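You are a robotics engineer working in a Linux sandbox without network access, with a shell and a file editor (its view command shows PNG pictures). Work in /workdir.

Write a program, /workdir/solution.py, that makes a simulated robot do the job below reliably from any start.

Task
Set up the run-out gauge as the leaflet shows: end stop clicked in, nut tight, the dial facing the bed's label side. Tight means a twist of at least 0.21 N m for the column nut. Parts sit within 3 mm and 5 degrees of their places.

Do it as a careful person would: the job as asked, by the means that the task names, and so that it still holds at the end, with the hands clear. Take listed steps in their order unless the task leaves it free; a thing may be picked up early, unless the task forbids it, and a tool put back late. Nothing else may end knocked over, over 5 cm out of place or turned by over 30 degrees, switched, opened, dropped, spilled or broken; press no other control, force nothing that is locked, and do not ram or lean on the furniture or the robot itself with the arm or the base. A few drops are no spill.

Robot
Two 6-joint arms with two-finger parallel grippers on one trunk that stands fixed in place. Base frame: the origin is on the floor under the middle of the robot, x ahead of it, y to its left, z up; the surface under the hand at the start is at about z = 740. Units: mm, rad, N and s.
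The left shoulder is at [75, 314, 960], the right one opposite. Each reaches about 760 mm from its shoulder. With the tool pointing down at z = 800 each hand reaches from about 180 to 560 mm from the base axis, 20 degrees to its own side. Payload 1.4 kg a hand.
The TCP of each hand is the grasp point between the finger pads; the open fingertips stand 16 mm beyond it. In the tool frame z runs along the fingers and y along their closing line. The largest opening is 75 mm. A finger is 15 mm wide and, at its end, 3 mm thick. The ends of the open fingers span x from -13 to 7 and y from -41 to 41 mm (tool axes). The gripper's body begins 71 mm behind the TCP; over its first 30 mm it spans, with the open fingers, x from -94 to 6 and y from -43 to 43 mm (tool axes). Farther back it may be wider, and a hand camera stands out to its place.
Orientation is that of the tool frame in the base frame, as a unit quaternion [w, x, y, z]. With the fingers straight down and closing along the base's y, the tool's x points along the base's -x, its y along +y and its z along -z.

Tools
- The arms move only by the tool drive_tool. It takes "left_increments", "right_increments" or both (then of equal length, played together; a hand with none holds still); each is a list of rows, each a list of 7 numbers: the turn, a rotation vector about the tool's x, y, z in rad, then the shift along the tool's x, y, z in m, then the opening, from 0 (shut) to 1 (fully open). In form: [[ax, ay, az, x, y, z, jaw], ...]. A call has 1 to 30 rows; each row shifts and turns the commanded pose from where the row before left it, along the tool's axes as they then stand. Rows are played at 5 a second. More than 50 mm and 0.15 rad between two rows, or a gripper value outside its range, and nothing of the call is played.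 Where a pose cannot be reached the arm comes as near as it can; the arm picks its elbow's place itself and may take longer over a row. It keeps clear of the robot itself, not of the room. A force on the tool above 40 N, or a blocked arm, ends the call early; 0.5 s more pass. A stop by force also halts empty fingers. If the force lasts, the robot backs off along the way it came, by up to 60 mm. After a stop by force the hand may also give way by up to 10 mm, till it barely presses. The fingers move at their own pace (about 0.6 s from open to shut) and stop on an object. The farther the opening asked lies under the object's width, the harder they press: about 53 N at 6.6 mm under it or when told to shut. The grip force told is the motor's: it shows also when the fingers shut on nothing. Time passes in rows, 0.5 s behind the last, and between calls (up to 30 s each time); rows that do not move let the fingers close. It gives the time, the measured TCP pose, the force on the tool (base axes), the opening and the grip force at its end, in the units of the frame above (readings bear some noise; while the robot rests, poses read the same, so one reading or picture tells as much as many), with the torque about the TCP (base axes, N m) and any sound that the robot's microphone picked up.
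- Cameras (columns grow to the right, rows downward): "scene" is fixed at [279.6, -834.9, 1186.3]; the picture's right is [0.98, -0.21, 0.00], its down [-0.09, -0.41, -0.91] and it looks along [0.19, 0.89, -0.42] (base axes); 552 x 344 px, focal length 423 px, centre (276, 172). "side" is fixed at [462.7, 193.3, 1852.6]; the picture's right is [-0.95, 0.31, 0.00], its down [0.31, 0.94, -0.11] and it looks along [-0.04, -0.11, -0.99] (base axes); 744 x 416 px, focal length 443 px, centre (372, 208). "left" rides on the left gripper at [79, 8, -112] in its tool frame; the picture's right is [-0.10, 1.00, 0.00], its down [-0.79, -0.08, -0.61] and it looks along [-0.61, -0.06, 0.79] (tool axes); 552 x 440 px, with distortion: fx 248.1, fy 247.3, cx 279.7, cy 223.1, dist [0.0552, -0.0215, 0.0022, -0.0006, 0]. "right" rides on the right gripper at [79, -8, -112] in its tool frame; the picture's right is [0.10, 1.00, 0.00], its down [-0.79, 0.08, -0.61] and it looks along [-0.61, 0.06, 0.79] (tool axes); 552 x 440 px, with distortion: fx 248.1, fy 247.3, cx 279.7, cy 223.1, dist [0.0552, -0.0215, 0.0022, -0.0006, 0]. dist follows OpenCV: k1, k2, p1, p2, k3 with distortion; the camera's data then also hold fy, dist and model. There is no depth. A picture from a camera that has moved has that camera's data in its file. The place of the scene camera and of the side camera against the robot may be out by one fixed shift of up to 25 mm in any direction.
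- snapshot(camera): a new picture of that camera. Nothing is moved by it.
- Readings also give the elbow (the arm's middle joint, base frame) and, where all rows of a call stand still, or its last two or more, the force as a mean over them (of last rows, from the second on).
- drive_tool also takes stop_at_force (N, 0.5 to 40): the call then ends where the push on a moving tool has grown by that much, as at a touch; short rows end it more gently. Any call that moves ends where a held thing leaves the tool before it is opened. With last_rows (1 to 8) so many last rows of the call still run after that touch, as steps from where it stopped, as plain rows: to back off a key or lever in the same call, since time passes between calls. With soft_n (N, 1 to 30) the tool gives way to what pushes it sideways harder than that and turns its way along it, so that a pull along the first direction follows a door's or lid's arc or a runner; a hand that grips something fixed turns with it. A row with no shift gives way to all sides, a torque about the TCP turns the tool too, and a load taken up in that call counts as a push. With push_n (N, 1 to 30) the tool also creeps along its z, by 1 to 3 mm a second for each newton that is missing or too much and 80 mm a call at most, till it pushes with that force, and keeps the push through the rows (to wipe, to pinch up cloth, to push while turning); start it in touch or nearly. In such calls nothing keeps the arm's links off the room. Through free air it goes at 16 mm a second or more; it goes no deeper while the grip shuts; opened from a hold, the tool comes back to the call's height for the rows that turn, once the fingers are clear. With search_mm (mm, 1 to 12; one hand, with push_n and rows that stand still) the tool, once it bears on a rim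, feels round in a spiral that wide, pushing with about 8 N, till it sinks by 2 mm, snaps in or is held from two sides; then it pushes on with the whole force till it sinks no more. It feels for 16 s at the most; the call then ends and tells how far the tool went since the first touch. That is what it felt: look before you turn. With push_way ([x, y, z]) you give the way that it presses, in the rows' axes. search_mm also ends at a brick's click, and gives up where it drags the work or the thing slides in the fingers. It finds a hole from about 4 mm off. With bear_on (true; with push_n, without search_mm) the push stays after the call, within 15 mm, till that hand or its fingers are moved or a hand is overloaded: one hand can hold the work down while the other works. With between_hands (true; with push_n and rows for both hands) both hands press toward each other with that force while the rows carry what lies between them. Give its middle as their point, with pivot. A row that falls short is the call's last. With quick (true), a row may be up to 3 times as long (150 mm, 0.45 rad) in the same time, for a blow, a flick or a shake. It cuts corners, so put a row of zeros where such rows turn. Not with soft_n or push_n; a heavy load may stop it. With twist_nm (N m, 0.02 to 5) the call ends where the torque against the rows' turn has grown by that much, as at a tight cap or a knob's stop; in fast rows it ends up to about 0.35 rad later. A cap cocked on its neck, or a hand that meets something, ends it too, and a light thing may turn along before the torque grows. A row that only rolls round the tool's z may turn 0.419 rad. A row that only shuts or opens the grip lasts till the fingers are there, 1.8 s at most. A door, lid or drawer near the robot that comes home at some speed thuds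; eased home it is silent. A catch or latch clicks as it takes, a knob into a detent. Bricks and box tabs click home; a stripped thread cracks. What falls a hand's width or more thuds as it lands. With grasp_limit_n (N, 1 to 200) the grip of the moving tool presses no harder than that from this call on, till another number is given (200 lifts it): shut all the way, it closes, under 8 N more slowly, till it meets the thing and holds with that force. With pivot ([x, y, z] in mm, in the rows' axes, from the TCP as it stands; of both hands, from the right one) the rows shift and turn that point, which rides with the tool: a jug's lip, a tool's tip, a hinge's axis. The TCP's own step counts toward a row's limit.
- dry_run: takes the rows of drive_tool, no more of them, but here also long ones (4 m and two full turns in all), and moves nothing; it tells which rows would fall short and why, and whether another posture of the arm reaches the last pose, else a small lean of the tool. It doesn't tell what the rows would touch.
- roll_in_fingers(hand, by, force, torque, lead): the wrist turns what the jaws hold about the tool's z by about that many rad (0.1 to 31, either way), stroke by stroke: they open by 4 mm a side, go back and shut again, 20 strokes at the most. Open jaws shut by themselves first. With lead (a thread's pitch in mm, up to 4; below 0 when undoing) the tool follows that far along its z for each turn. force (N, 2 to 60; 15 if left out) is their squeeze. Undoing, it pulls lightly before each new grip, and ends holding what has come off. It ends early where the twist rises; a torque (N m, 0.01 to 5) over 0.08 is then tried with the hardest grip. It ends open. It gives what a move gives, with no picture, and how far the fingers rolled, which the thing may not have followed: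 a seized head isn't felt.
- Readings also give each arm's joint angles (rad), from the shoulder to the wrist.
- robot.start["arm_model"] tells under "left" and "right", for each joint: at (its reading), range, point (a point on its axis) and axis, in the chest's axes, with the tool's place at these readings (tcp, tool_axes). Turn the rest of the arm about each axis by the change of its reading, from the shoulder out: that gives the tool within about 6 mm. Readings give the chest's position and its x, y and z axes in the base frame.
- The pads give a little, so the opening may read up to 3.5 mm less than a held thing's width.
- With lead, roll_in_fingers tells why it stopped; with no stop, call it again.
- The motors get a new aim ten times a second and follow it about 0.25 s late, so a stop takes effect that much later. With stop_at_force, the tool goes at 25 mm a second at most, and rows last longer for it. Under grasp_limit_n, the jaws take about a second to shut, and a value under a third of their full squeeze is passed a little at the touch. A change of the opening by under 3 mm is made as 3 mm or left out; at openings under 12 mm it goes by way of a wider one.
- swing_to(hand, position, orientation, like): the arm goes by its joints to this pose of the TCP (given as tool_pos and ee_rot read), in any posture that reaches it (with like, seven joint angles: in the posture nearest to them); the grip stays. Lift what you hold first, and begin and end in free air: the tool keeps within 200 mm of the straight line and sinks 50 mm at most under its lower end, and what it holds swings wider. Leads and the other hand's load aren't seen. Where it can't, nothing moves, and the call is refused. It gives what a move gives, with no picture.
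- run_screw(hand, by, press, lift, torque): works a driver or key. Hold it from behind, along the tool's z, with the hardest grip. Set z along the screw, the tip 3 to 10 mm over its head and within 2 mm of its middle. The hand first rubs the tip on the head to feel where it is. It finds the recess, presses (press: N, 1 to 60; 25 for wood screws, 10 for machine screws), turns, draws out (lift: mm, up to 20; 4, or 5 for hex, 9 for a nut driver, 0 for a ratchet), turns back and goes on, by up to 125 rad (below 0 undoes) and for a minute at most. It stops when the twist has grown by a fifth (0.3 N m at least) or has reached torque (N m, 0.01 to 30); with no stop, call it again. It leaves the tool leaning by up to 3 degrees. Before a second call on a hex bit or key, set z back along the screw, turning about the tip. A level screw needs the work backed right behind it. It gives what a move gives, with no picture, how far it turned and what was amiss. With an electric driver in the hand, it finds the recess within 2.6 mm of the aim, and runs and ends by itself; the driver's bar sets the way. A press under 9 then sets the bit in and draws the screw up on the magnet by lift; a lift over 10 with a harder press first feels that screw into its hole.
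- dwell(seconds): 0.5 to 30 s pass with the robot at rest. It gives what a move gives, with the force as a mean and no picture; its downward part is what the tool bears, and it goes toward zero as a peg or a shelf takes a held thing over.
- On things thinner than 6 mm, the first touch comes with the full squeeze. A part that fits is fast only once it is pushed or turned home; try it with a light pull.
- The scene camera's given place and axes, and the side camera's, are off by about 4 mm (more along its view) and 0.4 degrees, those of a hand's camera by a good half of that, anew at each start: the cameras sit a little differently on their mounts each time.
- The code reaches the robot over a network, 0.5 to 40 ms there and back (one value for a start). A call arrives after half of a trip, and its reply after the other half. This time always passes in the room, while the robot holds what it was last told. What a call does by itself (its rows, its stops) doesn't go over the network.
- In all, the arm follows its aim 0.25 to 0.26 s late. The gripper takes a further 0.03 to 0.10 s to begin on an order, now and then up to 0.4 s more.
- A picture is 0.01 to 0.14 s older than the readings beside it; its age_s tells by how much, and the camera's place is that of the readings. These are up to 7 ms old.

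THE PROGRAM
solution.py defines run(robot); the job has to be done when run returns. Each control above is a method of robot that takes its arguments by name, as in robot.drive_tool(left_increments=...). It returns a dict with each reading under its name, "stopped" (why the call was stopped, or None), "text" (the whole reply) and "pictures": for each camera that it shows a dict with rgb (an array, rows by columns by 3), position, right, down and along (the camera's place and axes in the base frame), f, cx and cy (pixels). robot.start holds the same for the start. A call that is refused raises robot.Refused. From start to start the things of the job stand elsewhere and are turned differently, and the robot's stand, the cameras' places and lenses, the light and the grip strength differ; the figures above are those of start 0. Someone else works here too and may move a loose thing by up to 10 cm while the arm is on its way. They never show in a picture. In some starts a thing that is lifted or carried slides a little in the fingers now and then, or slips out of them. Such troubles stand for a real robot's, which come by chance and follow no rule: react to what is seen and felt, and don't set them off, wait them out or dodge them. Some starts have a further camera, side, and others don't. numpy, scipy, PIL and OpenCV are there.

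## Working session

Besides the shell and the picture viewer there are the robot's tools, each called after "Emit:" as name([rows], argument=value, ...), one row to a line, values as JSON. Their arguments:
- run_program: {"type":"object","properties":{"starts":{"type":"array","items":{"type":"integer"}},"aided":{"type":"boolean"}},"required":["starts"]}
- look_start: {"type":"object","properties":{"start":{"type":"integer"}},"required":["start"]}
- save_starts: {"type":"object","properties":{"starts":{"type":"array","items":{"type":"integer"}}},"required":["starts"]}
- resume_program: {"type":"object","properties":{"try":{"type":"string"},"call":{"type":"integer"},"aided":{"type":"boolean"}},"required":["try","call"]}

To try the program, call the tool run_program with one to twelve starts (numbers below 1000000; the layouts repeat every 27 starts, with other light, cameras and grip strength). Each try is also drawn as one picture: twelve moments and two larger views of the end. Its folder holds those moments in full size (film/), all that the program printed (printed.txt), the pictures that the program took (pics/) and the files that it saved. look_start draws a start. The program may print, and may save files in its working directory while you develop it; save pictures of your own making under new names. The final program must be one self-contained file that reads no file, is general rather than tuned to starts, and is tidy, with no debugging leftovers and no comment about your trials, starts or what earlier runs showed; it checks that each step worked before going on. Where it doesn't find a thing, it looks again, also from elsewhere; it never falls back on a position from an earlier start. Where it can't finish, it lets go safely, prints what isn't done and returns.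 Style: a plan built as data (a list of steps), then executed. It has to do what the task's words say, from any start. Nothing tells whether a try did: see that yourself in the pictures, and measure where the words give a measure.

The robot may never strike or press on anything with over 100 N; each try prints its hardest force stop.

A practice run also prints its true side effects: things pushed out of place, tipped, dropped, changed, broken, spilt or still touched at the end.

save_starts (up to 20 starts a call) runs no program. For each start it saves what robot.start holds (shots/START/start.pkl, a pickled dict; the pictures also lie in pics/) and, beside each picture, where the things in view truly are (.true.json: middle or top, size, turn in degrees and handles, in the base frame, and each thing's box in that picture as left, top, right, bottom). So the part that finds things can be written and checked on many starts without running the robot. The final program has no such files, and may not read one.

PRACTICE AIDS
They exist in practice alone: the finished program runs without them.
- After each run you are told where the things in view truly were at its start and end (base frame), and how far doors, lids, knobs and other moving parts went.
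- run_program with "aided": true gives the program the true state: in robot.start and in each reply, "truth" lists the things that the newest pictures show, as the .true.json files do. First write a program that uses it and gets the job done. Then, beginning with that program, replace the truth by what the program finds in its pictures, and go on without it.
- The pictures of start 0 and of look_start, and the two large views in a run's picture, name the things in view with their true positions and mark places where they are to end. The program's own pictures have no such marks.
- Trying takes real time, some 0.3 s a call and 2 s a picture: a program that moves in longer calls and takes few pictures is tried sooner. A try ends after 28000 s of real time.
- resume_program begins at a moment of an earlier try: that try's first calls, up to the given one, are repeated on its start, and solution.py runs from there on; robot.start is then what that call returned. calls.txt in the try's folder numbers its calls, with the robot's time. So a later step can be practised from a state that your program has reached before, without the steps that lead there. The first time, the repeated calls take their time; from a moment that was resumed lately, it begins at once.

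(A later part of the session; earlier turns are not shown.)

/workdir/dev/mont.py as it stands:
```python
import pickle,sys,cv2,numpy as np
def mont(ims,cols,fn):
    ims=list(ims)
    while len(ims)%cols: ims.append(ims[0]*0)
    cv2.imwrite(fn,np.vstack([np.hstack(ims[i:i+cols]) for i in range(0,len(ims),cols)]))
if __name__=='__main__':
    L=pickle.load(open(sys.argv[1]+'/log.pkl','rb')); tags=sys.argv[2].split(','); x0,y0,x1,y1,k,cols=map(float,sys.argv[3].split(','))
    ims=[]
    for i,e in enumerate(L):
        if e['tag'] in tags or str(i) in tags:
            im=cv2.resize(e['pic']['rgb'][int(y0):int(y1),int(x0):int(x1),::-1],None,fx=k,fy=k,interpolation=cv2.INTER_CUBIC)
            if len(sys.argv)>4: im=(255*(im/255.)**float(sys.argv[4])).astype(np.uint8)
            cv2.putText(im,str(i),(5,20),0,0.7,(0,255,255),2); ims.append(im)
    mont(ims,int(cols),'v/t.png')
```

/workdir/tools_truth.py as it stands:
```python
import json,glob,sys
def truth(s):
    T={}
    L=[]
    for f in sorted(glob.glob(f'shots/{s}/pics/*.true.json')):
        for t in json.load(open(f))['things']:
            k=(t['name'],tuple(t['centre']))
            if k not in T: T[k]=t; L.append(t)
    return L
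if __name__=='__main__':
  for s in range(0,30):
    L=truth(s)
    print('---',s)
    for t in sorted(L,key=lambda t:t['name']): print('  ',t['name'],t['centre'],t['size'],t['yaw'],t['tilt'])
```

```bash
cd /workdir && cat src/g_job.py
```

```text
# -------------------------------------------------------------------------------------------- the job

@dataclass(eq=False)
class Step:
    """One step of the job: an action of Job, and the part, what it goes on, and where."""
    action: str
    name: str
    kind: Kind = None
    base: str = None
    goal: np.ndarray = None
    depth: float = 10   # how far over its seat the part is free
    slide: float = 0    # how far from its goal, along the bed, the part is lowered

    def __str__(self):
        return f"{self.action.replace('_', ' ')} the {self.name}"


PLAN = [
    Step('survey', 'table'),
    Step('fit', 'first stand', STAND, 'bed', shift(-75, BAR_Y, BED_TOP)),
    Step('fit', 'second stand', STAND, 'bed', shift(75, BAR_Y, BED_TOP)),
    Step('fit', 'first roller', ROLLER, 'first stand', shift(0, 16.5, 35) @ ALONG_X, 22),
    Step('fit', 'second roller', ROLLER, 'first stand', shift(0, -16.5, 35) @ ALONG_X, 22),
    Step('fit', 'third roller', ROLLER, 'second stand', shift(0, 16.5, 35) @ ALONG_X, 22),
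    Step('fit', 'fourth roller', ROLLER, 'second stand', shift(0, -16.5, 35) @ ALONG_X, 22),
    Step('fit', 'end stop', STOP, 'bed', shift(STOP_X, BAR_Y, BED_TOP + 1), 12),
    Step('click_in', 'end stop', STOP, 'bed', shift(STOP_X, BAR_Y, BED_TOP)),
    Step('fit', 'column', COLUMN, 'bed', shift(0, 36, SOCKET_TOP), 27),
    Step('fit', 'test bar', BAR, 'bed', shift(-.5, BAR_Y, 65.2) @ ALONG_X, 16, slide=9),
    Step('fit', 'dial arm', DIAL_ARM, 'column', shift(0, -29, 48.5), 31),
    Step('fit', 'nut', NUT, 'column', shift(z=69.9)),
    Step('tighten', 'nut', NUT, 'column', shift(z=62.5)),
    Step('fit', 'dial', DIAL, 'dial arm', shift(0, -29, 14), 38),
]
SURVEY = ((300, 380, 0, 0), (470, 340, 0, 10), (470, 120, -15, 10), (310, 130, -20, 0))   # x, y, heading, tilt
LOOSE = (BED, RACK, HOLDER, REST, STAND, STAND, DIAL, DIAL_ARM, NUT)
STORED = ((HOLDER, COLUMN, shift(z=42)), (HOLDER, STOP, shift(-62, 0, 42)), (REST, BAR, shift(z=24.5) @ ALONG_X),
          *((RACK, ROLLER, shift(0, y, 35) @ ALONG_X) for y in (-69, -23, 23, 69)))
PITCH, TWIST = 1.25, .21   # of the nut's thread, and what counts as tight (N m)
TRIES = 6
PRESS = 7   # how far a part is sent past what it bears on, which makes about 3 N


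class Job:
    def __init__(self, robot):
        self.cell = cell = Cell(robot)
        stores = {kind: cell.add(kind) for kind in LOOSE}
        for store, kind, where in STORED:
            cell.add(kind, stores[store], where, spread(.5, .5, 2 if kind is BAR else .5, 1, 1, 2))
        self.built = {'bed': stores[BED]}

    # ------------------------------------------------------------------------------------- looking

    def survey(self, step):
        """Finds all things and learns the arms' errors on the way."""
        cell = self.cell
        for arm in cell.arms:
            cell.check_mount(arm, View(cell.robot.start['pictures'][arm.name]))
            arm.set_opening(24)
        for arm in cell.arms:
            park(cell, cell.other(arm))
            for x, y, heading, tilt in SURVEY:
                attitude = turn(Z, -arm.side * heading * DEG) @ turn(Y, -tilt * DEG) @ DOWN
                travel(cell, arm, shift(x, -arm.side * y, 965) @ attitude)
                cell.scan(arm)
        self.find_lost()
        cell.belief.cov *= 4

    def find_lost(self):
        cell = self.cell
        for thing in cell.things:
            if thing.lost:
                cell.floor = HIGH if any(t.parent and not t.known for t in cell.things) else HIGH / 2
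                self.search(thing)
        cell.fence_in()

    def search(self, thing):
        """Looks for a lost thing where it was last seen or glimpsed, and then all over the table."""
        cell, tried = self.cell, []
        spots = [np.array([x, y, TABLE]) for y in (-130, 130, -360, 380) for x in (320, 560)]
        while thing.lost:
            hints = [spot for _, spot in sorted(thing.hints, key=lambda hint: -hint[0])] if len(tried) < 5 else []
            fresh = [spot for spot in hints + spots if all(np.linalg.norm(spot - old) > 60 for old in tried)]
            if not fresh:
                raise Trouble(f'the {thing.kind.name} is not to be found')
            tried.append(fresh[0])
            arm = self.nearest_arm(fresh[0])
            park(cell, cell.other(arm))
            if look_at(cell, arm, fresh[0], 250 + thing.shape.radius / 2, from_above):
                cell.scan(arm)

    def nearest_arm(self, point):
        return min((arm for arm in self.cell.arms if not arm.held), key=lambda arm: np.linalg.norm(point - arm.foot[:3, 3]))

    def inspect(self, thing):
        """Has a close look at a loose thing."""
        cell, arm = self.cell, self.nearest_arm(thing.middle)
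        park(cell, cell.other(arm))
        if look_at(cell, arm, thing.middle, 190 + thing.shape.radius / 2, from_above):
            cell.tell_from_twins(arm, self.sight(arm, thing), thing)

    def sight(self, arm, thing, least=SEEN):
        """Makes sure that a thing is where it is believed to be."""
        view = self.cell.snapshot(arm)
        result = self.cell.observe(arm, view, [thing])[thing]
        if result and result.found < least:
            if not isinstance(thing.parent, Arm):
                (thing.root if thing.stored else thing).lose(fell=thing.free and thing.parent is not None)
            raise Trouble(f'the {thing.kind.name} is not where it was')
        return view

    def look(self, eyes, *things):
        return [self.cell.observe(eye, last=things) for eye in eyes]

    def watch(self, arm, target, solids):
        """Sends the other hand to look at a target from the side; returns the arms whose cameras show it."""
        cell, other = self.cell, self.cell.other(arm)
        own = unit(target - arm.camera.pose[:3, 3])
        blockers = [(shape, pose(p=-target) @ M, 3) for shape, M in arm.solids() + solids]
        blockers += [(t.shape, pose(p=-target) @ t.pose, 0) for t in cell.things
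                     if t.known and t.shape.gap(apply(inverse(t.pose), target[None]))[0] > 12]

        def liking(sights):
            hidden = ~unhidden(-200 * sights, blockers)
            return 2.5 * (sights @ own) ** 2 + 4 * (sights[:, 2] + .55) ** 2 + 10 * hidden

        return [arm, other] if look_at(cell, other, target, 175, liking, solids) else [arm]

    # ------------------------------------------------------------------------------------ handling

    def take(self, thing, move):
        """Steers the open hand on to a thing by sight and grips it."""
        cell, arm = self.cell, move.arm
        arm.set_opening(opening_for(move.width))
        approach(cell, arm, thing.pose @ move.tool)
        if thing.root.parent is None:
            thing.root.loosen(thing.root.cov_in_room(.7, .7, 0, 0, 0, .5))
        cell.check_mount(arm, self.sight(arm, thing))
        for back, within in ((30, 2.5), (14, 2.5), (0, 1.5)):
            settle(arm, thing.pose @ move.tool @ shift(z=-back), within)
            self.sight(arm, thing, GONE)
        settle(arm, thing.pose @ move.tool, 1.5)
        self.shut(arm, thing, move.width)
        self.hold(arm, thing, move.tool, move.width)

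    def shut(self, arm, thing, width):
        arm.set_opening(0)
        if not width - 5 < (opening := arm.opening) < width + 2.5:
            self.back_off(arm, width)
            raise Trouble(f'the fingers shut to {opening:.0f} mm on the {thing.kind.name}')

    def hold(self, arm, thing, tool, width):
        """Notes that the fingers have shut on a thing, which centres it between them."""
        if thing.stored:
            thing.root.loosen(thing.root.cov_in_room(2, 2, 0, 0, 0, 1))
        thing.attach(arm)
        arm.held, arm.width, thing.fitted, thing.stored = thing, width, False, False
        thing.loosen(arm.cov_of_held(.5, 1.5, .5, 3, 1.5, 3))
        self.cell.belief.learn(thing, arm, inverse(tool), np.linalg.inv(arm.cov_of_held(30, .4, 30, 1.5, 60, 1.5)))

    def check_hold(self, arm):
        """Sees how the thing now sits in the fingers."""
        arm.held.loosen(arm.cov_of_held(1, .1, 1, .3, 3, .3))
        self.look([arm], arm.held)

    def back_off(self, arm, width, by=35):
        arm.held = None
        arm.set_opening(opening_for(width))
        line(arm, arm.pose @ shift(z=-by), 8)

    def let_go(self, arm, base):
        """Leaves the held thing on a base (None for the table)."""
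        thing = arm.held
        arm.press()
        thing.attach(base)
        thing.loosen(thing.cov_in_room(.7, .7, 1, 1.5, 1.5, 1.5))
        self.back_off(arm, arm.width)

    def pick(self, thing, move, lift):
        """Grips a thing and lifts it straight up."""
        park(self.cell, self.cell.other(move.arm))
        self.take(thing, move)
        line(move.arm, shift(z=lift) @ move.arm.pose, 6, free=False)
        self.check_hold(move.arm)

    def nudge(self, move):
        """Pushes a thing over the table with the shut fingers."""
        cell, arm, thing = self.cell, move.arm, move.thing
        park(cell, cell.other(arm))
        arm.set_opening(0)
        travel(cell, arm, shift(z=30) @ thing.pose @ move.tool[0])
        self.sight(arm, thing)
        path, thing.nudged = thing.pose @ move.tool, True
        settle(arm, path[0], 2)
        arm.follow(arm.solve(path), free=False)
        way, lead = unit((path[-1] - path[-2])[:3] @ [*TIP, 1]), 0
        while lead < 30 and (lag := (path[-1] - arm.pose)[:3] @ [*TIP, 1] @ way) > 4:
            note('lag', lag)
            lead += min(lag, 12)
            arm.follow(arm.solve(pose(p=[lead * way]) @ path[-1]), free=False)
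        arm.press()
        note('nudged', (path[-1] - arm.pose)[:3] @ [*TIP, 1])
        line(arm, pose(p=30 * Z - 5 * way) @ arm.pose, 6)
        thing.lay(move.place, thing.pose)
        thing.loosen(thing.cov_in_room(7, 7, 0, 0, 0, 12))
        self.inspect(thing)

    def set_down(self, move):
        cell, arm, thing = self.cell, move.arm, move.arm.held
        park(cell, cell.other(arm))
        travel(cell, arm, shift(z=24) @ move.place @ inverse(thing.local))
        self.check_hold(arm)
        line(arm, shift(z=7) @ move.place @ inverse(thing.local), 6)
        line(arm, shift(z=-PRESS) @ move.place @ inverse(thing.local), 3, free=False)
        self.let_go(arm, None)
        thing.lay(thing.pose, move.place)
        thing.loosen(thing.cov_in_room(2.5, 2.5, 0, 0, 0, 3))
        thing.fell = True
        self.sight(arm, thing)

    def hand_over(self, giver, move):
        cell, thing = self.cell, giver.held
        park(cell, move.arm)
        travel(cell, giver, move.place @ inverse(thing.local))
        self.check_hold(giver)
        self.take(thing, move)
        self.back_off(giver, giver.width, 70)
        self.check_hold(move.arm)

    def fetch(self, step):
        """Gets the step's part into a hand, in a grip that can fit it; returns that move."""
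        cell = self.cell
        thing = min((t for t in cell.things if t.kind is step.kind and not t.fitted),
                    key=lambda t: (t.parent is None or t.stored, t.stored, t.middle[0]))
        if thing.parent is None and step.kind.telltale:
            self.inspect(thing)
        for _ in range(6):
            route = Route(cell, thing, self.built[step.base].pose @ step.goal, step.depth)
            if not isinstance(thing.parent, Arm):
                move = route.pick()
                if not np.isfinite(move.cost):
                    raise Trouble(f'no hand can grip the {thing.kind.name}')
                if move.what == 'nudge':
                    self.nudge(move)
                    continue
                self.pick(thing, move, step.depth + 15 if thing.parent else 25)
            move = route.carry(thing.parent, thing.parent.width)
            note('carry', move.what, move.cost)
            if not np.isfinite(move.cost):
                break
            if move.what == 'fit':
                return move
            if move.what == 'set down':
                self.set_down(move)
            else:
                self.hand_over(thing.parent, move)
        raise Trouble(f'the {thing.kind.name} cannot be brought to its place')

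    # ------------------------------------------------------------------------------------- fitting

    def seat(self, step, move):
        """Where the part is lowered to."""
        return self.built[step.base].pose @ shift(step.slide) @ step.goal @ move.place

    def hover(self, step, move):
        """Brings the held part over its seat; returns the arms whose cameras show it."""
        cell, arm, thing, base = self.cell, move.arm, move.arm.held, self.built[step.base]

        def tool(height):
            return shift(z=height) @ self.seat(step, move) @ inverse(thing.local)

        park(cell, cell.other(arm))
        travel(cell, arm, tool(step.depth + 14))
        self.check_hold(arm)
        room = hand_solids(tool(0), FULL_OPENING) + hand_solids(tool(0) @ shift(z=-40), FULL_OPENING)
        eyes = self.watch(arm, self.seat(step, move)[:3, 3] + 8 * Z, room)
        self.look(eyes, base, thing)
        line(arm, tool(step.depth + 4), 5)
        looks = self.look(eyes, base, thing)
        if all(fits[base] and fits[base].found < GONE for fits in looks):
            base.root.lose()
            raise Trouble(f'the {step.base} is not where it was')
        if any(fits[thing] and fits[thing].shown > .4 and fits[thing].found < GONE for fits in looks):
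            thing.loosen(thing.slack())
            raise Trouble(f'the {thing.kind.name} does not sit in the fingers as it did')
        return eyes

    def insert(self, step, move, eyes):
        """Lowers the held part; where it bears on a rim, it is lifted and tried anew in a widening pattern."""
        arm, thing, misses, bias = move.arm, move.arm.held, 0, np.zeros(3)
        phase = np.arange(10) * np.pi / 3
        while True:
            seat = self.seat(step, move)
            axis, height = pose(p=seat[:3, 3]), thing.pose[2, 3] - seat[2, 3]
            astray = np.linalg.norm(thing.pose[:2, 3] - seat[:2, 3]) > 9
            if height < 1.2 + .3 * min(misses, 3) and not astray:
                return
            if misses > 20 or astray:
                line(arm, shift(z=max(step.depth + 12 - height, 0)) @ arm.pose, 5, free=False)
                raise Trouble(f'the {thing.kind.name} does not go in')
            aim = .4 * np.sqrt(misses) * turn(Z, 2.4 * misses)[:3, 0]
            heights = height + (np.r_[3, 3, np.linspace(1, -PRESS, 8)] if misses else np.linspace(-2, -PRESS, 10))
            circle = shift(.7 * np.cos(phase + misses), .7 * np.sin(phase + misses), heights)
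            twist = turn(Z, DEG * min(.3 * misses, 1.5) * np.sin(1.3 * phase + 2 * misses))
            path = pose(p=aim - bias) @ axis @ circle @ twist @ inverse(axis) @ seat @ inverse(thing.local)
            arm.follow(arm.solve(path), free=False)
            miss = thing.pose[:3, 3] - seat[:3, 3]
            note('  peck', misses, 'aim', (aim - bias)[:2], 'miss', miss)
            bias = .75 * bias + .4 * (miss - aim) * [1, 1, 0]
            if miss[2] < min(height - 3, step.depth - 3):
                misses = 0
            else:
                misses += 1
                if misses % 7 == 0:
                    thing.loosen(arm.cov_of_held(.5, .3, .5, .5, 2, .5))
                    self.look(eyes, self.built[step.base], thing)

    def misfit(self, step, thing):
        """How far a thing is from the step's goal, and at what angle; a round thing may have any spin."""
        goals = self.built[step.base].pose @ step.goal @ thing.kind.symmetry
        goal = goals[np.einsum('nij,ij->n', goals[:, :3, :3], thing.pose[:3, :3]).argmax()]
        x = to_vector(inverse(goal) @ thing.pose)
        return np.linalg.norm(x[:3]), np.linalg.norm(x[3:5] if thing.kind.round else x[3:])

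    def confirm(self, step, thing, eyes):
        """Checks by sight that a thing sits in its place, and from then on takes it to be there."""
        base = self.built[step.base]
        fits = [fits[thing] for fits in self.look(eyes, base, thing) if fits[thing]]
        distance, angle = self.misfit(step, thing)
        note('confirm', distance, angle / DEG, [f.found for f in fits], off(thing, base, step.goal))
        if distance > 2.6 or angle > 4 * DEG or (fits and max(result.found for result in fits) < GONE):
            raise Trouble(f'the {step.name} does not sit in its place')
        thing.fitted, self.built[step.name] = True, thing
        self.cell.belief.learn(thing, base, step.goal, np.linalg.inv(spread(.3, .3, .4, .4, .4, 1)))

    def fit(self, step):
        """Fetches a part and puts it in its place; one that slides is pushed along till it meets the end stop."""
        move = self.fetch(step)
        arm, thing, base = move.arm, move.arm.held, self.built[step.base]
        eyes = self.hover(step, move)
        note('hover', off(thing, base, step.goal @ move.place))
        self.cell.sounds = ''
        self.insert(step, move, eyes)
        if step.slide:
            line(arm, base.pose @ shift(-step.slide) @ step.goal @ move.place @ inverse(thing.local), 2, free=False)
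            note('slid', off(thing, base, step.goal @ move.place))
        self.let_go(arm, base)
        thing.move(inverse(move.place))
        self.confirm(step, thing, eyes)

    def click_in(self, step):
        """Presses on a part's top with the shut fingers, harder and harder till its catch is heard."""
        cell, thing = self.cell, self.built[step.name]
        arm, tool = pressing_pose(cell, thing)
        park(cell, cell.other(arm))
        arm.set_opening(0)
        travel(cell, arm, shift(z=35) @ thing.pose @ tool)
        for height in (12, 3):
            self.look([arm], thing)
            settle(arm, shift(z=height) @ thing.pose @ tool)
        line(arm, shift(z=-4) @ thing.pose @ tool, 2, free=False)
        for force in range(6, 27, 4):
            if 'snap' in cell.sounds or arm.press(force)['stopped'] or apart(arm.pose, thing.pose @ tool)[0] > 25:
                break
            note('press', force, cell.robot.last[f'{arm.name}_contact_force'], off(arm, thing, tool), cell.sounds)
        arm.press()
        line(arm, shift(z=35) @ arm.pose, 8, free=False)
        if 'snap' not in cell.sounds:
            raise Trouble(f'the {step.name} does not click in')
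        self.confirm(step, thing, [arm])

    def tighten(self, step):
        """Runs the nut down in long strokes, and turns it on in short ones till the twist stays high."""
        cell, nut, column = self.cell, self.built[step.name], self.built[step.base]
        move, low, high = Route(cell, nut, column.pose @ step.goal, step.depth).strokes()
        if not np.isfinite(move.cost):
            raise Trouble('no hand has room to turn the nut')
        arm, twists, grown = move.arm, [], [0]
        note('strokes', arm.name, low / DEG, high / DEG, 'tilt', np.arccos(-move.tool[2, 2]) / DEG)

        def tool(angle):
            return pose(nut.root.pose[:3, :3], nut.pose[:3, 3]) @ turn(Z, angle) @ move.tool

        def swing(first, last, down=0):
            angles = np.linspace(first, last, int(abs(last - first) / .12) + 3)[1:]
            return arm.follow(arm.solve(shift(z=-down) @ tool(angles)), free=not down)

        park(cell, cell.other(arm))
        arm.set_opening(opening_for(move.width))
        approach(cell, arm, tool(low))
        self.look([arm], nut)
        line(arm, tool(low), 8)
        while np.sum(np.array(grown[-9:]) >= TWIST) < 5:
            if len(twists) > 20 + 45 / (high - low):
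                raise Trouble('the nut does not come tight')
            first = low + 30 * DEG if grown[-1] > TWIST / 2 else high
            arm.set_opening(opening_for(move.width))
            swing(low, first)
            self.look([arm], nut)
            settle(arm, tool(first))
            self.shut(arm, nut, move.width)
            twists.append(swing(first, low, 2)[f'{arm.name}_torque'][2])
            grown = twists - np.clip(np.median(twists[:8]), 0, .12)
            arm.press()
            note('stroke', (first - low) / DEG, twists[-1], off(nut, column, step.goal)[:3], truth_of(cell, 'column nut', 'dial arm'))
            nut.move(shift(z=-np.clip(nut.local[2, 3] - step.goal[2, 3], 0, PITCH * (first - low) / (2 * np.pi))))
            nut.loosen(spread(.1, .1, .3, .1, .1, 0))
            column.loosen(spread(.1, .1, 0, .1, .1, 1))
        askew = to_vector(inverse(nut.root.pose) @ self.built['dial arm'].pose)[5]
        swing(low, low + np.clip(-askew, 0, 4 * DEG), 1)   # the twist has turned the dial arm within its play
        self.back_off(arm, move.width)
        note('askew', askew / DEG, truth_of(cell, 'column nut', 'dial arm'))
        column.loosen(spread(.2, .2, 0, .2, .2, 2))
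        self.confirm(step, nut, [arm])

    # ------------------------------------------------------------------------------------ the whole

    def do(self, step):
        """Does a step, and after a mishap tries it anew."""
        for left in reversed(range(TRIES)):
            try:
                if step.kind:
                    self.find_lost()
                return getattr(self, step.action)(step)
            except Trouble as trouble:
                note('TROUBLE', step, trouble)
                if not left:
                    raise
                print(f'{step}: {trouble}; trying again')
                self.recover()

    def recover(self):
        """Relaxes the arms, and lifts a hand that is in a tight place."""
        for arm in self.cell.arms:
            with suppress(Trouble):
                arm.press()
            with suppress(Trouble):
                if not arm.held and arm.opening > arm.jaw * FULL_OPENING + 4:
                    self.back_off(arm, arm.opening)
                if way_clearance(self.cell, arm, arm.joints[None])[0] < 6:
                    line(arm, shift(z=30) @ arm.pose, 6, free=False)

    def withdraw(self):
        """Leaves on the table whatever the hands still hold, and takes them clear of the work."""
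        self.recover()
        for arm in self.cell.arms:
            with suppress(Trouble):
                if arm.held:
                    self.set_down(Route(self.cell, arm.held, arm.held.pose, 0).put_aside(arm))
        for arm in 2 * self.cell.arms:
            with suppress(Trouble):
                park(self.cell, arm)


def run(robot):
    job = Job(robot)
    for number, step in enumerate(PLAN):
        try:
            job.do(step)
        except Trouble as trouble:
            print(f'Stopped, as {trouble}. Not done: {", ".join(map(str, PLAN[number:]))}.')
            break
    else:
        print('The gauge is set up.')
    job.withdraw()
```

```bash
cd /workdir && cat dev/hooks.py dev/r1.py dev/r10.py dev/st.py build.sh dev/s.py
```

```text
# ======================= dev hooks
import pickle, os, time, traceback, builtins
np.set_printoptions(precision=2,suppress=True,linewidth=200)
exec(open('/workdir/dev/draw.py').read())
class Logged:
    def __init__(s,robot):
        s.robot=robot; s.start=robot.start; s.Refused=robot.Refused; s.n=0; s.f=open('log.pkl','wb'); s.last=robot.start; s.truth=robot.start.get('truth'); s.dump('start',{},robot.start)
    def dump(s,name,kw,r):
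        r=dict(r)
        if r.get('pictures'): r['pictures']={c:{**p,'rgb':cv2.imencode('.png',p['rgb'])[1]} for c,p in r['pictures'].items() if c in('left','right')}
        pickle.dump((name,kw,r),s.f); s.f.flush()
    def __getattr__(s,name):
        def call(**kw):
            r=getattr(s.robot,name)(**kw); s.n+=1; s.dump(name,kw,r)
            if name!='snapshot': s.last=r
            elif r.get('truth'): s.truth=r['truth']
            return r
        return call
class Pk(pickle.Pickler):
    def persistent_id(s,o):
        if isinstance(o,Logged): return 'robot'
        if isinstance(o,dict) and 'left_tool_pos' in o: return 'reply'
        if isinstance(o,Kind): return 'K'+o.name
        if isinstance(o,Step): return 'P'+o.name
        if isinstance(o,Shape):
            for k in KINDS:
                if k.shape is o: return 'S'+k.name
class Un(pickle.Unpickler):
    def persistent_load(s,i):
        if i=='robot': return s.robot
        if i=='reply': return s.robot.start
        if i[0]=='P': return [p for p in PLAN if p.name==i[1:]][0]
        k=[k for k in KINDS if k.name==i[1:]][0]
        return k if i[0]=='K' else k.shape
    def find_class(s,m,n): return globals()[n] if n in('Job','Cell','Arm','Thing','Frame','Filter','Move') else super().find_class(m,n)
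KINDS=[BED,RACK,REST,HOLDER,STAND,ROLLER,STOP,COLUMN,BAR,DIAL_ARM,NUT,DIAL]
import types, sys
_m=types.ModuleType('solmod'); sys.modules['solmod']=_m
for _c in (Job,Cell,Arm,Thing,Frame,Filter,Move): _c.__module__='solmod'; setattr(_m,_c.__name__,_c)
NOTE=open('notes.txt','w'); R=[None]; T0=time.time()
def fmt(a):
    if isinstance(a,(float,np.floating)): return '%.2f'%a
    if isinstance(a,(list,np.ndarray)) and len(a) and isinstance(a[0],(float,np.floating)): return '['+' '.join('%.1f'%x for x in a)+']'
    return str(a)
def note(*a): print('%4d'%(R[0].n if R[0] else 0),*map(fmt,a),file=NOTE,flush=True)
def save_state(job,tag):
    Pk(open('state_%s.pkl'%tag,'wb')).dump(job); note('== state',tag,'call',R[0].n+R[0].base,'real %.0fs'%(time.time()-T0))
    open('state_%s.call'%tag,'w').write(str(R[0].n+R[0].base))
def load_state(robot,path):
    u=Un(open(path,'rb')); u.robot=robot; robot.base=int(open(path.replace('.pkl','.call')).read()); return u.load()
os.makedirs('ov',exist_ok=True)
_observe=Cell.observe
def observe(self,arm,view=None,last=(),within=380):
    view=view or self.snapshot(arm); before={t:inverse(arm.camera.pose)@t.pose for t in last}
    fits=_observe(self,arm,view,last,within)
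    cv2.imwrite('ov/%04d.jpg'%R[0].n,overlay(self,arm,view,2,fits),[cv2.IMWRITE_JPEG_QUALITY,88])
    note('   see',arm.name[0],' '.join('%s %s'%(t.kind.name.split()[-1],'%.2f/%.2f d%.1f'%(fits[t].found,fits[t].shown,t.kind.distance(before[t],fits[t].pose)) if fits.get(t) else 'none') for t in last))
    return fits
Cell.observe=observe
_pick=Job.pick
def pick(self,thing,move,*a):
    note('pick',thing.kind.name,move.arm.name,'cost',move.cost,'tilt %.0f'%(np.arccos(-(thing.pose@move.tool)[2,2])/DEG),'w',move.width,'at',thing.middle); _pick(self,thing,move,*a)
    note('held, off plan',to_vector(move.tool@thing.local)/[1,1,1,DEG,DEG,DEG],'opening',move.arm.opening)
Job.pick=pick
def begin(robot):
    robot=R[0]=Logged(robot); robot.base=0; return robot
def resume(robot,run,tag):
    robot=begin(robot); job=load_state(robot,glob.glob(f'/workdir/runs/{run}*/state_{tag}.pkl')[0])
    for t in job.cell.things:
        if not hasattr(t,'stored'): t.stored=isinstance(t.parent,Thing) and not t.fitted
    return job
import glob
def off(thing,base,goal): return to_vector(inverse(base.pose@goal)@thing.pose)/[1,1,1,DEG,DEG,DEG]
def words(r): return ' | '.join(l for l in r['text'].split('\n') if not l.startswith(('left','right','chest','time','stops so')))[:400]
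def guarded(f):
    def run(robot):
        try: f(robot)
        except Exception: note(traceback.format_exc()); print(traceback.format_exc()[-200:])
    return run
def truth_of(cell,*names):
    T=cell.robot.truth or []
    return ' '.join('%s:%s,%s,%s'%(t['name'].split()[-1],[int(x) for x in t['centre']],int(t['yaw']),t['tilt']) for t in T if t['name'] in names)
def _log(name):
    f=getattr(Job,name)
    def g(s,*a): note('>>',name); return f(s,*a)
    setattr(Job,name,g)
for _n in ('nudge','set_down','hand_over','search'): _log(_n)
def go(job,first=0,last=99):
    try:
        for i,step in list(enumerate(PLAN))[first:last]:
            note('## step',i,step); job.do(step); save_state(job,i+1)
        print('DONE')
    except Trouble as e: note('GAVE UP',e); print('GAVE UP',step,e)
    if last==99: job.withdraw()
    note('end real %.0fs'%(time.time()-T0))
@guarded
def run(robot):
    go(Job(begin(robot)))
# data on dropped parts
@guarded
def run(robot):
    job=Job(begin(robot)); cell=job.cell; n=int(os.getcwd().split('start')[-1]); k=(1,3,3,5)[n%4]; rng=np.random.default_rng(n)
    go(job,0,k); seen=[]
    for i,step in list(enumerate(PLAN))[k:]:
        if step.action!='fit': continue
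        try:
            th=[t for t in cell.things if t.kind is step.kind and not t.fitted and t.known][0]
            r=Route(cell,th,th.pose,step.depth); r.to_go={a:th.kind.costs for a in cell.arms}; cell.floor=0; m=r.pick()
            if m.what!='pick' or np.isinf(m.cost): continue
            job.pick(th,m,step.depth+15 if th.parent else 25); arm=m.arm
            to=(job.built['bed'].pose@shift(rng.choice([-75,0,75]),0,max(110,th.middle[2]-TABLE+30)))[:3,3]
            for f in (*rng.uniform(.15,1,4),.5,.2,0):
                try: travel(cell,arm,pose(p=f*(to-th.middle)+25*Z)@arm.pose@from_vector(np.r_[0,0,0,rng.normal(0,.25*f,3)])); break
                except Trouble: pass
            arm.held=None; th.lose(True); hint=th.hints[0][1]
            arm.jaw=1; cell.floor=65
            with suppress(Trouble): line(arm,pose(p=rng.normal(0,12,3)*[1,1,0]+8*Z)@arm.pose@turn(Z,rng.normal(0,.1)),8)
            if i%2: p0=arm.pose; t0=arm.reply['time']; arm.reset(); note('reset',arm.pose[:3,3]-p0[:3,3],apart(p0,arm.pose)[1]/DEG,arm.reply['time']-t0,words(arm.reply)[:100])
            cell.robot.snapshot(camera='scene'); name={'roller':'steel roller','column':'square column','dial':'small dial indicator','end stop':'brass end stop'}.get(th.kind.name,th.kind.name)
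            def true():
                c=[t for t in cell.robot.truth if t['name']==name and all(np.linalg.norm(np.subtract(t['centre'],p))>16 for p in seen+[u.middle for u in cell.things if u.known and u.kind is th.kind])]
                return c[0] if c else None
            T=true()
            for v in range(4):
                a=rng.uniform(0,6.28); want=unit(np.array([.6*np.cos(a),.6*np.sin(a),-1])) if v==1 else turn(Z,2.1)[:3,:3]@want if v else None
                target=hint if not v or not T else np.array(T['centre'])+rng.normal(0,8,3)
                eye=job.nearest_arm(target); park(cell,cell.other(eye)); eye.set_opening(75)
                if not look_at(cell,eye,target,220 if v else 280,(lambda s:-8*s@want) if v else from_above): continue
                pic=cell.robot.snapshot(camera=eye.name)['pictures'][eye.name]; view=View(pic); cell.observe(eye,view,within=520); T=true() or T
                Pk(open(f'drop_{i}_{v}.pkl','wb')).dump((job,eye,th,pic,T,hint))
            note('drop',i,th.kind.name,'hint',hint,T and (T['centre'],T['tilt']))
            if T: seen.append(np.array(T['centre']))
        except Trouble as e:
            note('TROUBLE',step,e); job.recover()
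            for a in cell.arms:
                if a.held: t=a.held; a.held=None; t.lose(True); a.set_opening(75)
# offline access to saved states
exec(open('/workdir/dev/lib.py').read())
KINDS=[BED,RACK,REST,HOLDER,STAND,ROLLER,STOP,COLUMN,BAR,DIAL_ARM,NUT,DIAL]
class Un(pickle.Unpickler):
    def persistent_load(s,i):
        if i in('robot','reply'): return None
        if i[0]=='P': return [p for p in PLAN if p.name==i[1:]][0]
        k=[k for k in KINDS if k.name==i[1:]][0]
        return k if i[0]=='K' else k.shape
    def find_class(s,m,n): return globals()[n] if m=='solmod' else super().find_class(m,n)
def state(run,tag): return Un(open(glob.glob(f'/workdir/runs/{run}*/state_{tag}.pkl')[0],'rb')).load()
#!/bin/bash
cd /workdir
if [ -n "$1" ]; then cat src/[a-z]_*.py dev/hooks.py "$1" > solution.py; else cat src/[a-z]_*.py | grep -v '^\s*note(' > solution.py; fi
python -m py_compile solution.py
# very compact summary of runs:  dev/s.py 028
import sys,glob,re
for d in sorted(sum((glob.glob(f'/workdir/runs/{a}*') for a in sys.argv[1:]),[])):
    out=[]; pk=0; step=''
    try: lines=open(d+'/notes.txt').read().split('\n')
    except Exception: continue
    for l in lines:
        w=l.split()
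        if len(w)<2: continue
        if w[1]=='##': step=w[3]; pk=0
        elif w[1]=='peck': pk+=1
        elif w[1]=='stroke': pk+=1
        elif w[1]=='confirm': out.append('%s:%d/%.1f/%.1f'%(step,pk,float(w[2]),float(w[3]))); pk=0
        elif w[1]=='>>': out.append('['+w[2]+'@'+w[0]+']')
        elif w[1]=='wider': out.append('w@'+w[0])
        elif w[1] in('TROUBLE','GAVE','end'): out.append('<%s %s>'%(w[0],' '.join(w[1:])[:110]))
        elif 'Error' in l: out.append('<<%s>>'%l[:150])
    print(d.split('/')[-1],' '.join(out))
```

```bash
cd /workdir && for d in runs/030*; do echo $d; grep -E "drop|reset|TROUBLE|Error" $d/notes.txt | cut -c1-150; done; cat dev/lib.py dev/draw.py dev/sim.py dev/all.sh
```

```text
runs/030_start62
  94 reset [-0.2 0.6 -0.4] 0.13 0.70 
 107 drop 3 roller hint [467.6 125.5 740.0] ([474.0, 25.0, 774.0], 35)
 134 drop 4 roller hint [467.2 184.7 740.0] ([468.0, 235.0, 756.0], 50)
 149 reset [0.3 -0.3 0.8] 0.12 0.70 
 162 drop 5 roller hint [481.0 177.0 740.0] ([515.0, 125.0, 774.0], 114)
 190 drop 6 roller hint [492.0 168.2 740.0] ([513.0, 108.0, 774.0], 133)
 207 reset [1.1 0.6 2.5] 0.30 0.70 
 220 drop 7 end stop hint [544.6 -8.6 740.0] ([556.0, -30.0, 793.0], 0)
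 235 reset [0.6 0.1 0.4] 0.11 0.80 
 248 drop 9 column hint [589.1 -163.5 740.0] ([629.0, -192.0, 778.0], 52)
 277 drop 10 test bar hint [421.6 6.1 740.0] ([364.0, -51.0, 744.0], 176)
 293 reset [-0.2 0.2 -0.3] 0.17 0.70 
 307 drop 11 dial arm hint [441.2 -145.0 740.0] ([457.0, -186.0, 747.0], 0)
 336 drop 12 column nut hint [519.0 -51.7 740.0] ([422.0, -121.0, 754.0], 90)
 365 drop 14 dial hint [498.1 -49.2 740.0] ([504.0, -111.0, 749.0], 90)
runs/030_start64
  39 reset [-0.4 0.0 -0.3] 0.22 0.80 
  52 drop 1 roller stand hint [444.9 171.2 740.0] ([389.0, 191.0, 760.0], 180)
  81 drop 2 roller stand hint [366.8 224.1 740.0] ([345.0, 290.0, 785.0], 0)
 100 reset [0.6 -0.0 0.5] 0.09 0.70 
 115 drop 3 roller hint [492.5 -0.6 740.0] ([556.0, 201.0, 775.0], 0)
 143 drop 4 roller hint [467.8 27.5 740.0] ([513.0, 219.0, 775.0], 0)
 159 reset [0.7 -0.2 0.2] 0.02 0.70 
 173 drop 5 roller hint [470.6 120.6 740.0] ([471.0, 237.0, 775.0], 0)
 202 drop 6 roller hint [440.1 168.1 740.0] ([428.0, 255.0, 775.0], 0)
 218 reset [0.4 -0.7 -0.4] 0.13 0.80 
 232 drop 7 end stop hint [472.5 -87.7 740.0] ([513.0, -263.0, 805.0], 0)
 251 reset [-0.2 -0.1 -1.0] 0.19 0.70 
 264 drop 9 column hint [472.7 -159.1 740.0] ([510.0, -325.0, 808.0], 0)
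 293 drop 10 test bar hint [333.7 -46.5 740.0] ([312.0, -52.0, 764.0], 0)
 321 drop 12 column nut hint [445.7 -163.6 740.0] ([437.0, -248.0, 747.0], 0)
 351 drop 14 dial hint [432.0 -127.9 740.0] ([327.0, -328.0, 749.0], 90)
runs/030_start65
  97 reset [-0.0 -0.3 -0.4] 0.00 0.80 
 110 drop 3 roller hint [514.7 200.7 740.0] ([524.0, 214.0, 756.0], 56)
 138 drop 4 roller hint [553.4 264.1 740.0] ([562.0, 220.0, 756.0], 155)
 155 reset [0.0 -0.3 0.2] 0.06 0.70 heard: thud
 162 drop 5 roller hint [508.3 205.3 740.0] ([130.0, 111.0, 62.0], 45)
 191 drop 6 roller hint [464.9 131.5 740.0] ([493.0, 103.0, 774.0], 159)
 209 reset [0.3 0.2 0.6] 0.01 0.80 
 222 drop 7 end stop hint [461.5 -82.5 740.0] ([464.0, -81.0, 793.0], 0)
 239 reset [-0.1 -0.7 -0.6] 0.26 0.70 
 252 drop 9 column hint [454.9 -126.7 740.0] ([361.0, -97.0, 749.0], 90)
 280 drop 10 test bar hint [343.8 12.6 740.0] ([368.0, 18.0, 744.0], 1)
 298 reset [0.6 -0.9 -0.2] 0.16 0.70 
 311 drop 11 dial arm hint [445.0 -30.7 740.0] ([497.0, -43.0, 765.0], 0)
 339 drop 12 column nut hint [463.9 24.5 740.0] ([399.0, 16.0, 765.0], 0)
 374 drop 14 dial hint [562.9 -40.0 740.0] ([560.0, -27.0, 749.0], 90)
runs/030_start66
  24 TROUBLE fit the first stand the roller stand is not where it was
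 102 reset [0.6 -0.3 0.3] 0.08 0.70 
 115 drop 3 roller hint [525.2 131.7 740.0] ([553.0, 158.0, 774.0], 46)
 144 drop 4 roller hint [535.1 137.3 740.0] ([554.0, 178.0, 774.0], 58)
 159 reset [0.3 0.1 0.1] 0.12 0.70 
 173 drop 5 roller hint [539.1 210.4 740.0] ([552.0, 85.0, 774.0], 148)
 200 drop 6 roller hint [544.4 160.4 740.0] ([685.0, 151.0, 756.0], 160)
 217 reset [0.1 0.0 -0.1] 0.09 0.70 
 231 drop 7 end stop hint [565.5 -51.5 740.0] ([574.0, -47.0, 775.0], 0)
 250 reset [0.4 -0.4 0.7] 0.18 0.70 
 264 drop 9 column hint [557.3 -13.4 740.0] ([544.0, -72.0, 749.0], 90)
 293 drop 10 test bar hint [434.9 80.1 740.0] ([450.0, 79.0, 744.0], 14)
 310 reset [-0.1 0.0 -0.4] 0.09 0.70 
 324 drop 11 dial arm hint [458.0 -111.7 740.0] ([515.0, -125.0, 754.0], 45)
 353 drop 12 column nut hint [483.2 -177.6 740.0] ([481.0, -189.0, 747.0], 180)
 381 drop 14 dial hint [419.6 -108.0 740.0] ([434.0, -107.0, 749.0], 90)
runs/030_start67
 164 reset [-0.5 -0.2 -0.8] 0.22 0.70 
 177 drop 5 roller hint [489.3 271.7 740.0] ([491.0, 261.0, 774.0], 1)
 210 drop 6 roller hint [500.0 206.4 740.0] ([562.0, 214.0, 756.0], 150)
 226 reset [0.2 0.1 0.3] 0.18 0.70 
 240 drop 7 end stop hint [460.6 -27.0 740.0] ([499.0, -85.0, 748.0], 90)
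 256 reset [0.7 -0.2 0.5] 0.16 0.80 
 270 drop 9 column hint [446.7 -102.5 740.0] ([549.0, -80.0, 749.0], 90)
 301 drop 10 test bar hint [421.8 62.9 740.0] ([313.0, 17.0, 744.0], 101)
 330 drop 12 column nut hint [519.8 -125.1 740.0] ([494.0, -166.0, 747.0], 0)
 359 drop 14 dial hint [443.5 -31.7 740.0] ([444.0, -38.0, 767.0], 109)
import sys,pickle,time,glob
for f in sorted(glob.glob('/workdir/src/[a-z]_*.py')): exec(compile(open(f).read(),f,'exec'))
sys.path.insert(0,'/workdir'); sys.path.insert(0,'/workdir/dev')
from tools_truth import truth
from mont import mont
np.set_printoptions(precision=2,suppress=True,linewidth=200)
class Fake:
    def __init__(s,n): s.start=pickle.load(open(f'/workdir/shots/{n}/start.pkl','rb'))
def truth_cell(n):
    cell=Cell(Fake(n)); N={'gauge bed':BED,'roller stand':STAND,'nylon roller holder':RACK,'nylon gauge holder':HOLDER,'dial arm':DIAL_ARM,'column nut':NUT,'small dial indicator':DIAL,'nylon bar rest':REST}
    for t in truth(n):
        if t['name'] in N:
            k=N[t['name']]; M=shift(*t['centre'][:2])@turn(Z,t['yaw']*DEG)
            if k is DIAL: M=M@shift(y=-12)@DIAL.stands[1]@(turn(Z,np.pi) if n%27 in(19,22) else HERE)
            else: M=M@k.stands[0]
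            th=cell.add(k,None,M); th.lost=False
            if k is RACK:
                for y in (-69,-23,23,69): cell.add(ROLLER,th,shift(0,y,35)@ALONG_X)
            if k is HOLDER: cell.add(COLUMN,th,shift(z=42)); cell.add(STOP,th,shift(-62,0,42))
            if k is REST: cell.add(BAR,th,shift(z=24.5)@ALONG_X)
    cell.fence_in(); return cell
exec(open('/workdir/dev/draw.py').read())
NAMES={'gauge bed':BED,'roller stand':STAND,'nylon roller holder':RACK,'nylon gauge holder':HOLDER,'dial arm':DIAL_ARM,'column nut':NUT,'small dial indicator':DIAL,'nylon bar rest':REST}
def load_log(d):
    L=[]; f=open(glob.glob(f'/workdir/runs/{d}*/log.pkl')[0],'rb')
    while True:
        try: L.append(pickle.load(f))
        except Exception: return L
def decode(r):
    r=dict(r)
    if r.get('pictures'): r['pictures']={c:{**p,'rgb':cv2.imdecode(p['rgb'],1)} for c,p in r['pictures'].items()}
    return r
class Start:
    def __init__(s,L): s.start=decode(L[0][2])
def joint_log(d,h):
    """(index, rows, aim joints, measured joints, reply) for each drive call of hand h; the aim is integrated from the start"""
    L=load_log(d); side=-1 if h=='left' else 1; st=L[0][2]; foot=shift(*st['arm_model'][h]['point'][0][:2])@pose(p=st['chest position'])
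    def meas(r):
        T=link_frames(side,np.delete(r[h+'_joint angles'],2))[-1]; T[:3,3]=r[h+'_tool_pos']-foot[:3,3]; return T
    C=meas(st); out=[]
    for i,(name,kw,r) in enumerate(L):
        if name=='drive_tool' and h+'_increments' in kw:
            rows=np.array(kw[h+'_increments'])
            for row in rows: C=C@from_vector(np.r_[row[3:6]*1000,row[:3]])
            out.append((i,rows,solve_joints(side,C),solve_joints(side,meas(r)),r))
    return out
def overlay(cell,arm,view,k=2,fits=None,things=None,crop=None,gamma=1):
    im=cv2.resize((255*(view.image/255)**gamma).astype(np.uint8)[...,::-1],None,fx=k,fy=k,interpolation=cv2.INTER_CUBIC).copy()
    rng=np.random.default_rng(1)
    for t in things or cell.things:
        if not t.known: continue
        M=inverse(arm.camera.pose)@t.pose
        if (M@[*t.shape.centre,1])[2]<10: continue
        p,_,_=visible_edges(view,t.shape,M,cell.blockers(arm.camera.pose,arm,t),rng)
        if not len(p): continue
        uv=(view.project(apply(M,p))+.5)*k
        for u,v in uv.astype(int): im[v,u]=(0,255,0) if k<2.5 else im[v,u]
        if k>=2.5:
            for u,v in uv.astype(int): im[v:v+2,u:u+2]=(0,255,0)
        if fits and fits.get(t): cv2.putText(im,'%.2f'%fits[t].found,tuple(uv.min(0).astype(int)),0,.4,(0,255,255),1)
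    if crop is not None: im=im[crop[1]*k:crop[3]*k,crop[0]*k:crop[2]*k]
    return im
def show_fit(view,result,k=4,size=(500,400),gamma=.8):
    uv=view.project(apply(result.pose,result.points)); lo=np.maximum(uv.min(0)-8,0).astype(int); hi=np.minimum(uv.max(0)+8,view.size).astype(int)
    k=min(size[0]/(hi-lo)[0],size[1]/(hi-lo)[1],9)
    im=cv2.resize((255*(view.image[lo[1]:hi[1],lo[0]:hi[0]]/255)**gamma).astype(np.uint8)[...,::-1],None,fx=k,fy=k,interpolation=cv2.INTER_CUBIC)
    out=np.zeros((size[1]+4,size[0]+4,3),np.uint8); out[:im.shape[0],:im.shape[1]]=im
    for (u,v),t in zip(((uv-lo+.5)*k).astype(int),result.trust): out[v:v+2,u:u+2]=(0,255,0) if t>.5 else (0,255,255) if t>.2 else (0,0,255)
    cv2.putText(out,'%.2f'%result.found,(3,15),0,.5,(0,255,255),1)
    return out
exec(open('/workdir/dev/lib.py').read())
import traceback
VERB='-v' in sys.argv
def note(*a):
    if VERB: print(*a)
class Sim:
    class Refused(Exception): pass
    def __init__(s,n):
        s.start=Fake(n).start; s.n=0; s.t=0; s.side={'left':-1,'right':1}; s.r={k:v for k,v in s.start.items() if k!='pictures'}; s.block={'left':0,'right':0}
        s.foot={h:shift(*s.start['arm_model'][h]['point'][0][:2])@pose(p=s.start['chest position']) for h in s.side}
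        s.cmd={h:link_frames(s.side[h],np.delete(s.start[h+'_joint angles'],2))[-1] for h in s.side}; s.q={h:np.delete(s.start[h+'_joint angles'],2) for h in s.side}
    def drive_tool(s,**kw):
        s.n+=1; r=s.r=dict(s.r); r['stopped']=None; r['text']=''
        for h in s.side:
            for row in kw.get(h+'_increments',()):
                assert np.linalg.norm(row[3:6])<=.05 and np.linalg.norm(row[:3])<=.15,row
                s.cmd[h]=s.cmd[h]@from_vector(np.r_[np.array(row[3:6])*1000,row[:3]]); q=solve_joints(s.side[h],s.cmd[h]); s.t+=.2
                assert apart(link_frames(s.side[h],q)[-1],s.cmd[h])[0]<1 and (q>JOINT_LOW-.05).all() and (q<JOINT_HIGH+.05).all(),q
                s.q[h]=q+np.clip(s.q[h]-q,-Arm.FRICTION,Arm.FRICTION)
                if row[6]*75>s.block[h]: s.block[h]=0
                r[h+'_grip_width']=max(row[6]*75,s.block[h])
            r[h+'_joint angles']=np.insert(s.q[h],2,0); r[h+'_tool_pos']=(s.foot[h]@link_frames(s.side[h],s.q[h])[-1])[:3,3]
        s.t+=.5; r['heard']='snap'
        for h in s.side: r[h+'_torque']=[0,0,.5]; r[h+'_contact_force']=[0,0,0]
        s.last=r; return r
def off(thing,base,goal): return to_vector(inverse(base.pose@goal)@thing.pose)/[1,1,1,DEG,DEG,DEG]
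def words(r): return ''
good=Fit(HERE,0,0,.9,.9,0,0,0)
Cell.snapshot=lambda s,arm:None
Cell.check_mount=Cell.tell_from_twins=lambda *a:None
Cell.observe=lambda s,arm,view=None,last=(),within=0:{t:good for t in s.things}
Cell.scan=lambda s,arm:None

_t=Job.shut
def t(s,arm,thing,width): s.cell.robot.block[arm.name]=width; _t(s,arm,thing,width)
Job.shut=t
_c=Job.confirm
def c(s,step,thing,eyes): thing.local=step.goal; _c(s,step,thing,eyes)
Job.confirm=c; TRIES=1
def truth_of(*a): return ''
ACTS=[]
def _log(name):
    f=getattr(Job,name)
    def g(s,*a):
        m=[x for x in a if isinstance(x,Move)][0]; th=m.arm.held or s.cell.other(m.arm).held or m.thing or a[0]
        T=th.pose@m.tool if name=='pick' else s.seat(*a)@inverse(th.local) if name=='hover' else None
        ACTS.append({'pick':' '+th.kind.name.split()[-1][:4]+'%d:'%m.width,'hover':'>'}.get(name,'['+name+(' '+th.kind.name if m.thing else '')+']')+m.arm.name[0].upper()+('%.0f'%(np.arccos(-T[2,2])/DEG) if T is not None else '')); return f(s,*a)
    setattr(Job,name,g)
for _n in ('pick','hover','nudge','set_down','hand_over'): _log(_n)
def layout(n):
    T={}
    for m in (n%27,n%27+27):
        if m<40:
            for t in truth(m):
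                if t['name'] in NAMES and not any(u['name']==t['name'] and np.linalg.norm(np.subtract(u['centre'],t['centre']))<30 for u in T.values()): T[len(T)]=t
        break
    return list(T.values())
def place(job,n):
    T=truth(n)
    for th in job.cell.things:
        if th.parent: continue
        c=[t for t in T if NAMES.get(t['name']) is th.kind]
        if not c:
            kids={RACK:'steel roller',HOLDER:'square column',REST:'test bar'}.get(th.kind); c=[t for t in T if t['name']==kids]
            if not c or (th.kind is RACK and len(c)<4): raise KeyError(th.kind.name)
            c=[{**c[0],'centre':np.mean([t['centre'] for t in c],0)}]
        else: T.remove(c[0])
        M=shift(*c[0]['centre'][:2])@turn(Z,c[0]['yaw']*DEG)
        th.put(None,M@shift(y=-12)@DIAL.stands[1]@(turn(Z,np.pi) if n%27 in(19,22) else HERE) if th.kind is DIAL else M@th.kind.stands[0],0); th.lost=False
if __name__=='__main__':
  for n in [int(a) for a in sys.argv[1:] if a[0]!='-']:
    t0=time.time(); job=Job(Sim(n)); bad=[]
    try: place(job,n)
    except KeyError as e: print(n,'no truth for',e); continue
    try:
        ACTS.clear()
        for step in PLAN: bad=step.name; job.do(step)
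        bad='ok'
    except Trouble as e: bad=f'{bad}: {e} '+str([f'{f.name}' for f in traceback.extract_tb(e.__traceback__)][2:])
    print(n,bad,'%.0fs'%(time.time()-t0),''.join(ACTS)[0 if VERB else ''.join(ACTS).find(' stop'):],flush=True)
#!/bin/bash
cd /workdir; export OMP_NUM_THREADS=1
python dev/sim.py $(seq 0 2 26) > /tmp/a.txt 2>&1 & python dev/sim.py $(seq 1 2 26) > /tmp/b.txt 2>&1; wait; sort -n /tmp/a.txt /tmp/b.txt
```

```bash
cd /workdir && for d in runs/027* runs/028* runs/029*; do echo $d $(grep -E "TROUBLE" $d/notes.txt | head -4 | cut -c1-110 | tr '\n' ';'); done; grep -n -B8 -m1 "slipped" runs/028_start42/notes.txt | cut -c1-150;  grep -n -B8 -m1 "slipped" runs/028_start50/notes.txt | cut -c1-150; cat dev/txt.py
```

```text
runs/027_start32 357 TROUBLE fit the dial arm the dial arm is not where it was;
runs/027_start35 372 TROUBLE fit the nut the nut does not sit in its place; 378 TROUBLE fit the nut the column nut is not where it was; 404 TROUBLE fit the nut the column nut is not to be found; 436 TROUBLE fit the nut the column nut is not to be found;
runs/028_start28
runs/028_start36 403 TROUBLE fit the nut the nut does not sit in its place; 409 TROUBLE fit the nut the column nut is not where it was; 413 TROUBLE fit the nut no hand can grip the column nut; 415 TROUBLE fit the nut no hand can grip the column nut;
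runs/028_start42 121 TROUBLE fit the second roller the roller has slipped out of the fingers; 153 TROUBLE fit the second roller no hand can grip the roller; 155 TROUBLE fit the second roller no hand can grip the roller; 157 TROUBLE fit the second roller no hand can grip the roller;
runs/028_start44 320 TROUBLE fit the dial arm the dial arm is not where it was; 336 TROUBLE fit the dial arm the dial arm is not where it was;
runs/028_start45 382 TROUBLE fit the dial arm the dial arm is not where it was;
runs/028_start50 133 TROUBLE fit the second roller the roller has slipped out of the fingers; 159 TROUBLE fit the second roller the roller is not where it was; 186 TROUBLE fit the second roller the roller is not to be found; 219 TROUBLE fit the second roller the roller is not to be found;
runs/029_start56 43 TROUBLE fit the first stand the left hand has not got to where it was sent; 66 TROUBLE fit the end stop the right hand has not got to where it was sent; 88 TROUBLE fit the column the right hand has not got to where it was sent;
runs/029_start57 94 TROUBLE fit the first roller the left hand has not got to where it was sent; 119 TROUBLE fit the end stop the right hand has not got to where it was sent; 143 TROUBLE fit the column the right hand has not got to where it was sent;
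runs/029_start58 103 TROUBLE fit the first roller the left hand has not got to where it was sent; 126 TROUBLE fit the end stop the right hand has not got to where it was sent; 148 TROUBLE fit the column the right hand has not got to where it was sent;
runs/029_start59 24 TROUBLE fit the first stand the roller stand is not where it was; 229 TROUBLE fit the fourth roller the roller does not go in; 258 TROUBLE fit the fourth roller the roller does not go in; 308 TROUBLE fit the end stop the left hand has not got to where it was sent;
runs/029_start61 101 TROUBLE fit the first roller the left hand has not got to where it was sent; 105 TROUBLE fit the end stop the left arm was stopped on its way: stopped in row 7 (left hand): the force on ;
76- 107 pick roller left cost 1.43 tilt 7 w 40.00 at [491.4 260.1 775.4]
77- 111    see l roller 0.86/0.93 d0.5
78- 113    see l roller 0.88/0.94 d0.4
79- 115    see l roller 0.84/0.93 d0.4
80- 117    see l roller 0.89/0.94 d0.5
81- 120    see l roller 0.75/0.85 d0.8
82- 120 held, off plan [-1.0 -1.6 -0.1 -0.0 0.2 -0.8] opening 39.30
83- 120 carry fit 0.72
84: 121 TROUBLE fit the second roller the roller has slipped out of the fingers
82- 117 pick roller left cost 1.36 tilt 5 w 40.00 at [320.2 445.2 775.5]
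83- 121    see l roller 0.84/0.94 d1.0
84- 123    see l roller 0.85/0.94 d1.0
85- 125    see l roller 0.84/0.94 d0.9
86- 129    see l roller 0.86/0.94 d0.8
87- 132    see l roller 0.77/0.84 d1.0
88- 132 held, off plan [-0.1 -0.2 -0.1 -0.6 0.4 -0.2] opening 39.20
89- 132 carry fit 0.68
90: 133 TROUBLE fit the second roller the roller has slipped out of the fingers
exec(open('/workdir/dev/lib.py').read())
L=load_log(sys.argv[1])
for a in sys.argv[2:]:
  a=list(map(int,a.split('-')))
  for n in range(a[0],a[-1]+1):
    name,kw,r=L[n]
    if name!='drive_tool': continue
    h='left' if 'left_increments' in kw else 'right'
    print(n,h[0],len(kw[h+'_increments']),'t%.0f'%r['time'],np.round(r[h+'_tool_pos']),'F',np.round(r[h+'_contact_force']),'w',r[h+'_grip_width'],r['stopped'] or '',r.get('heard') or '')
```

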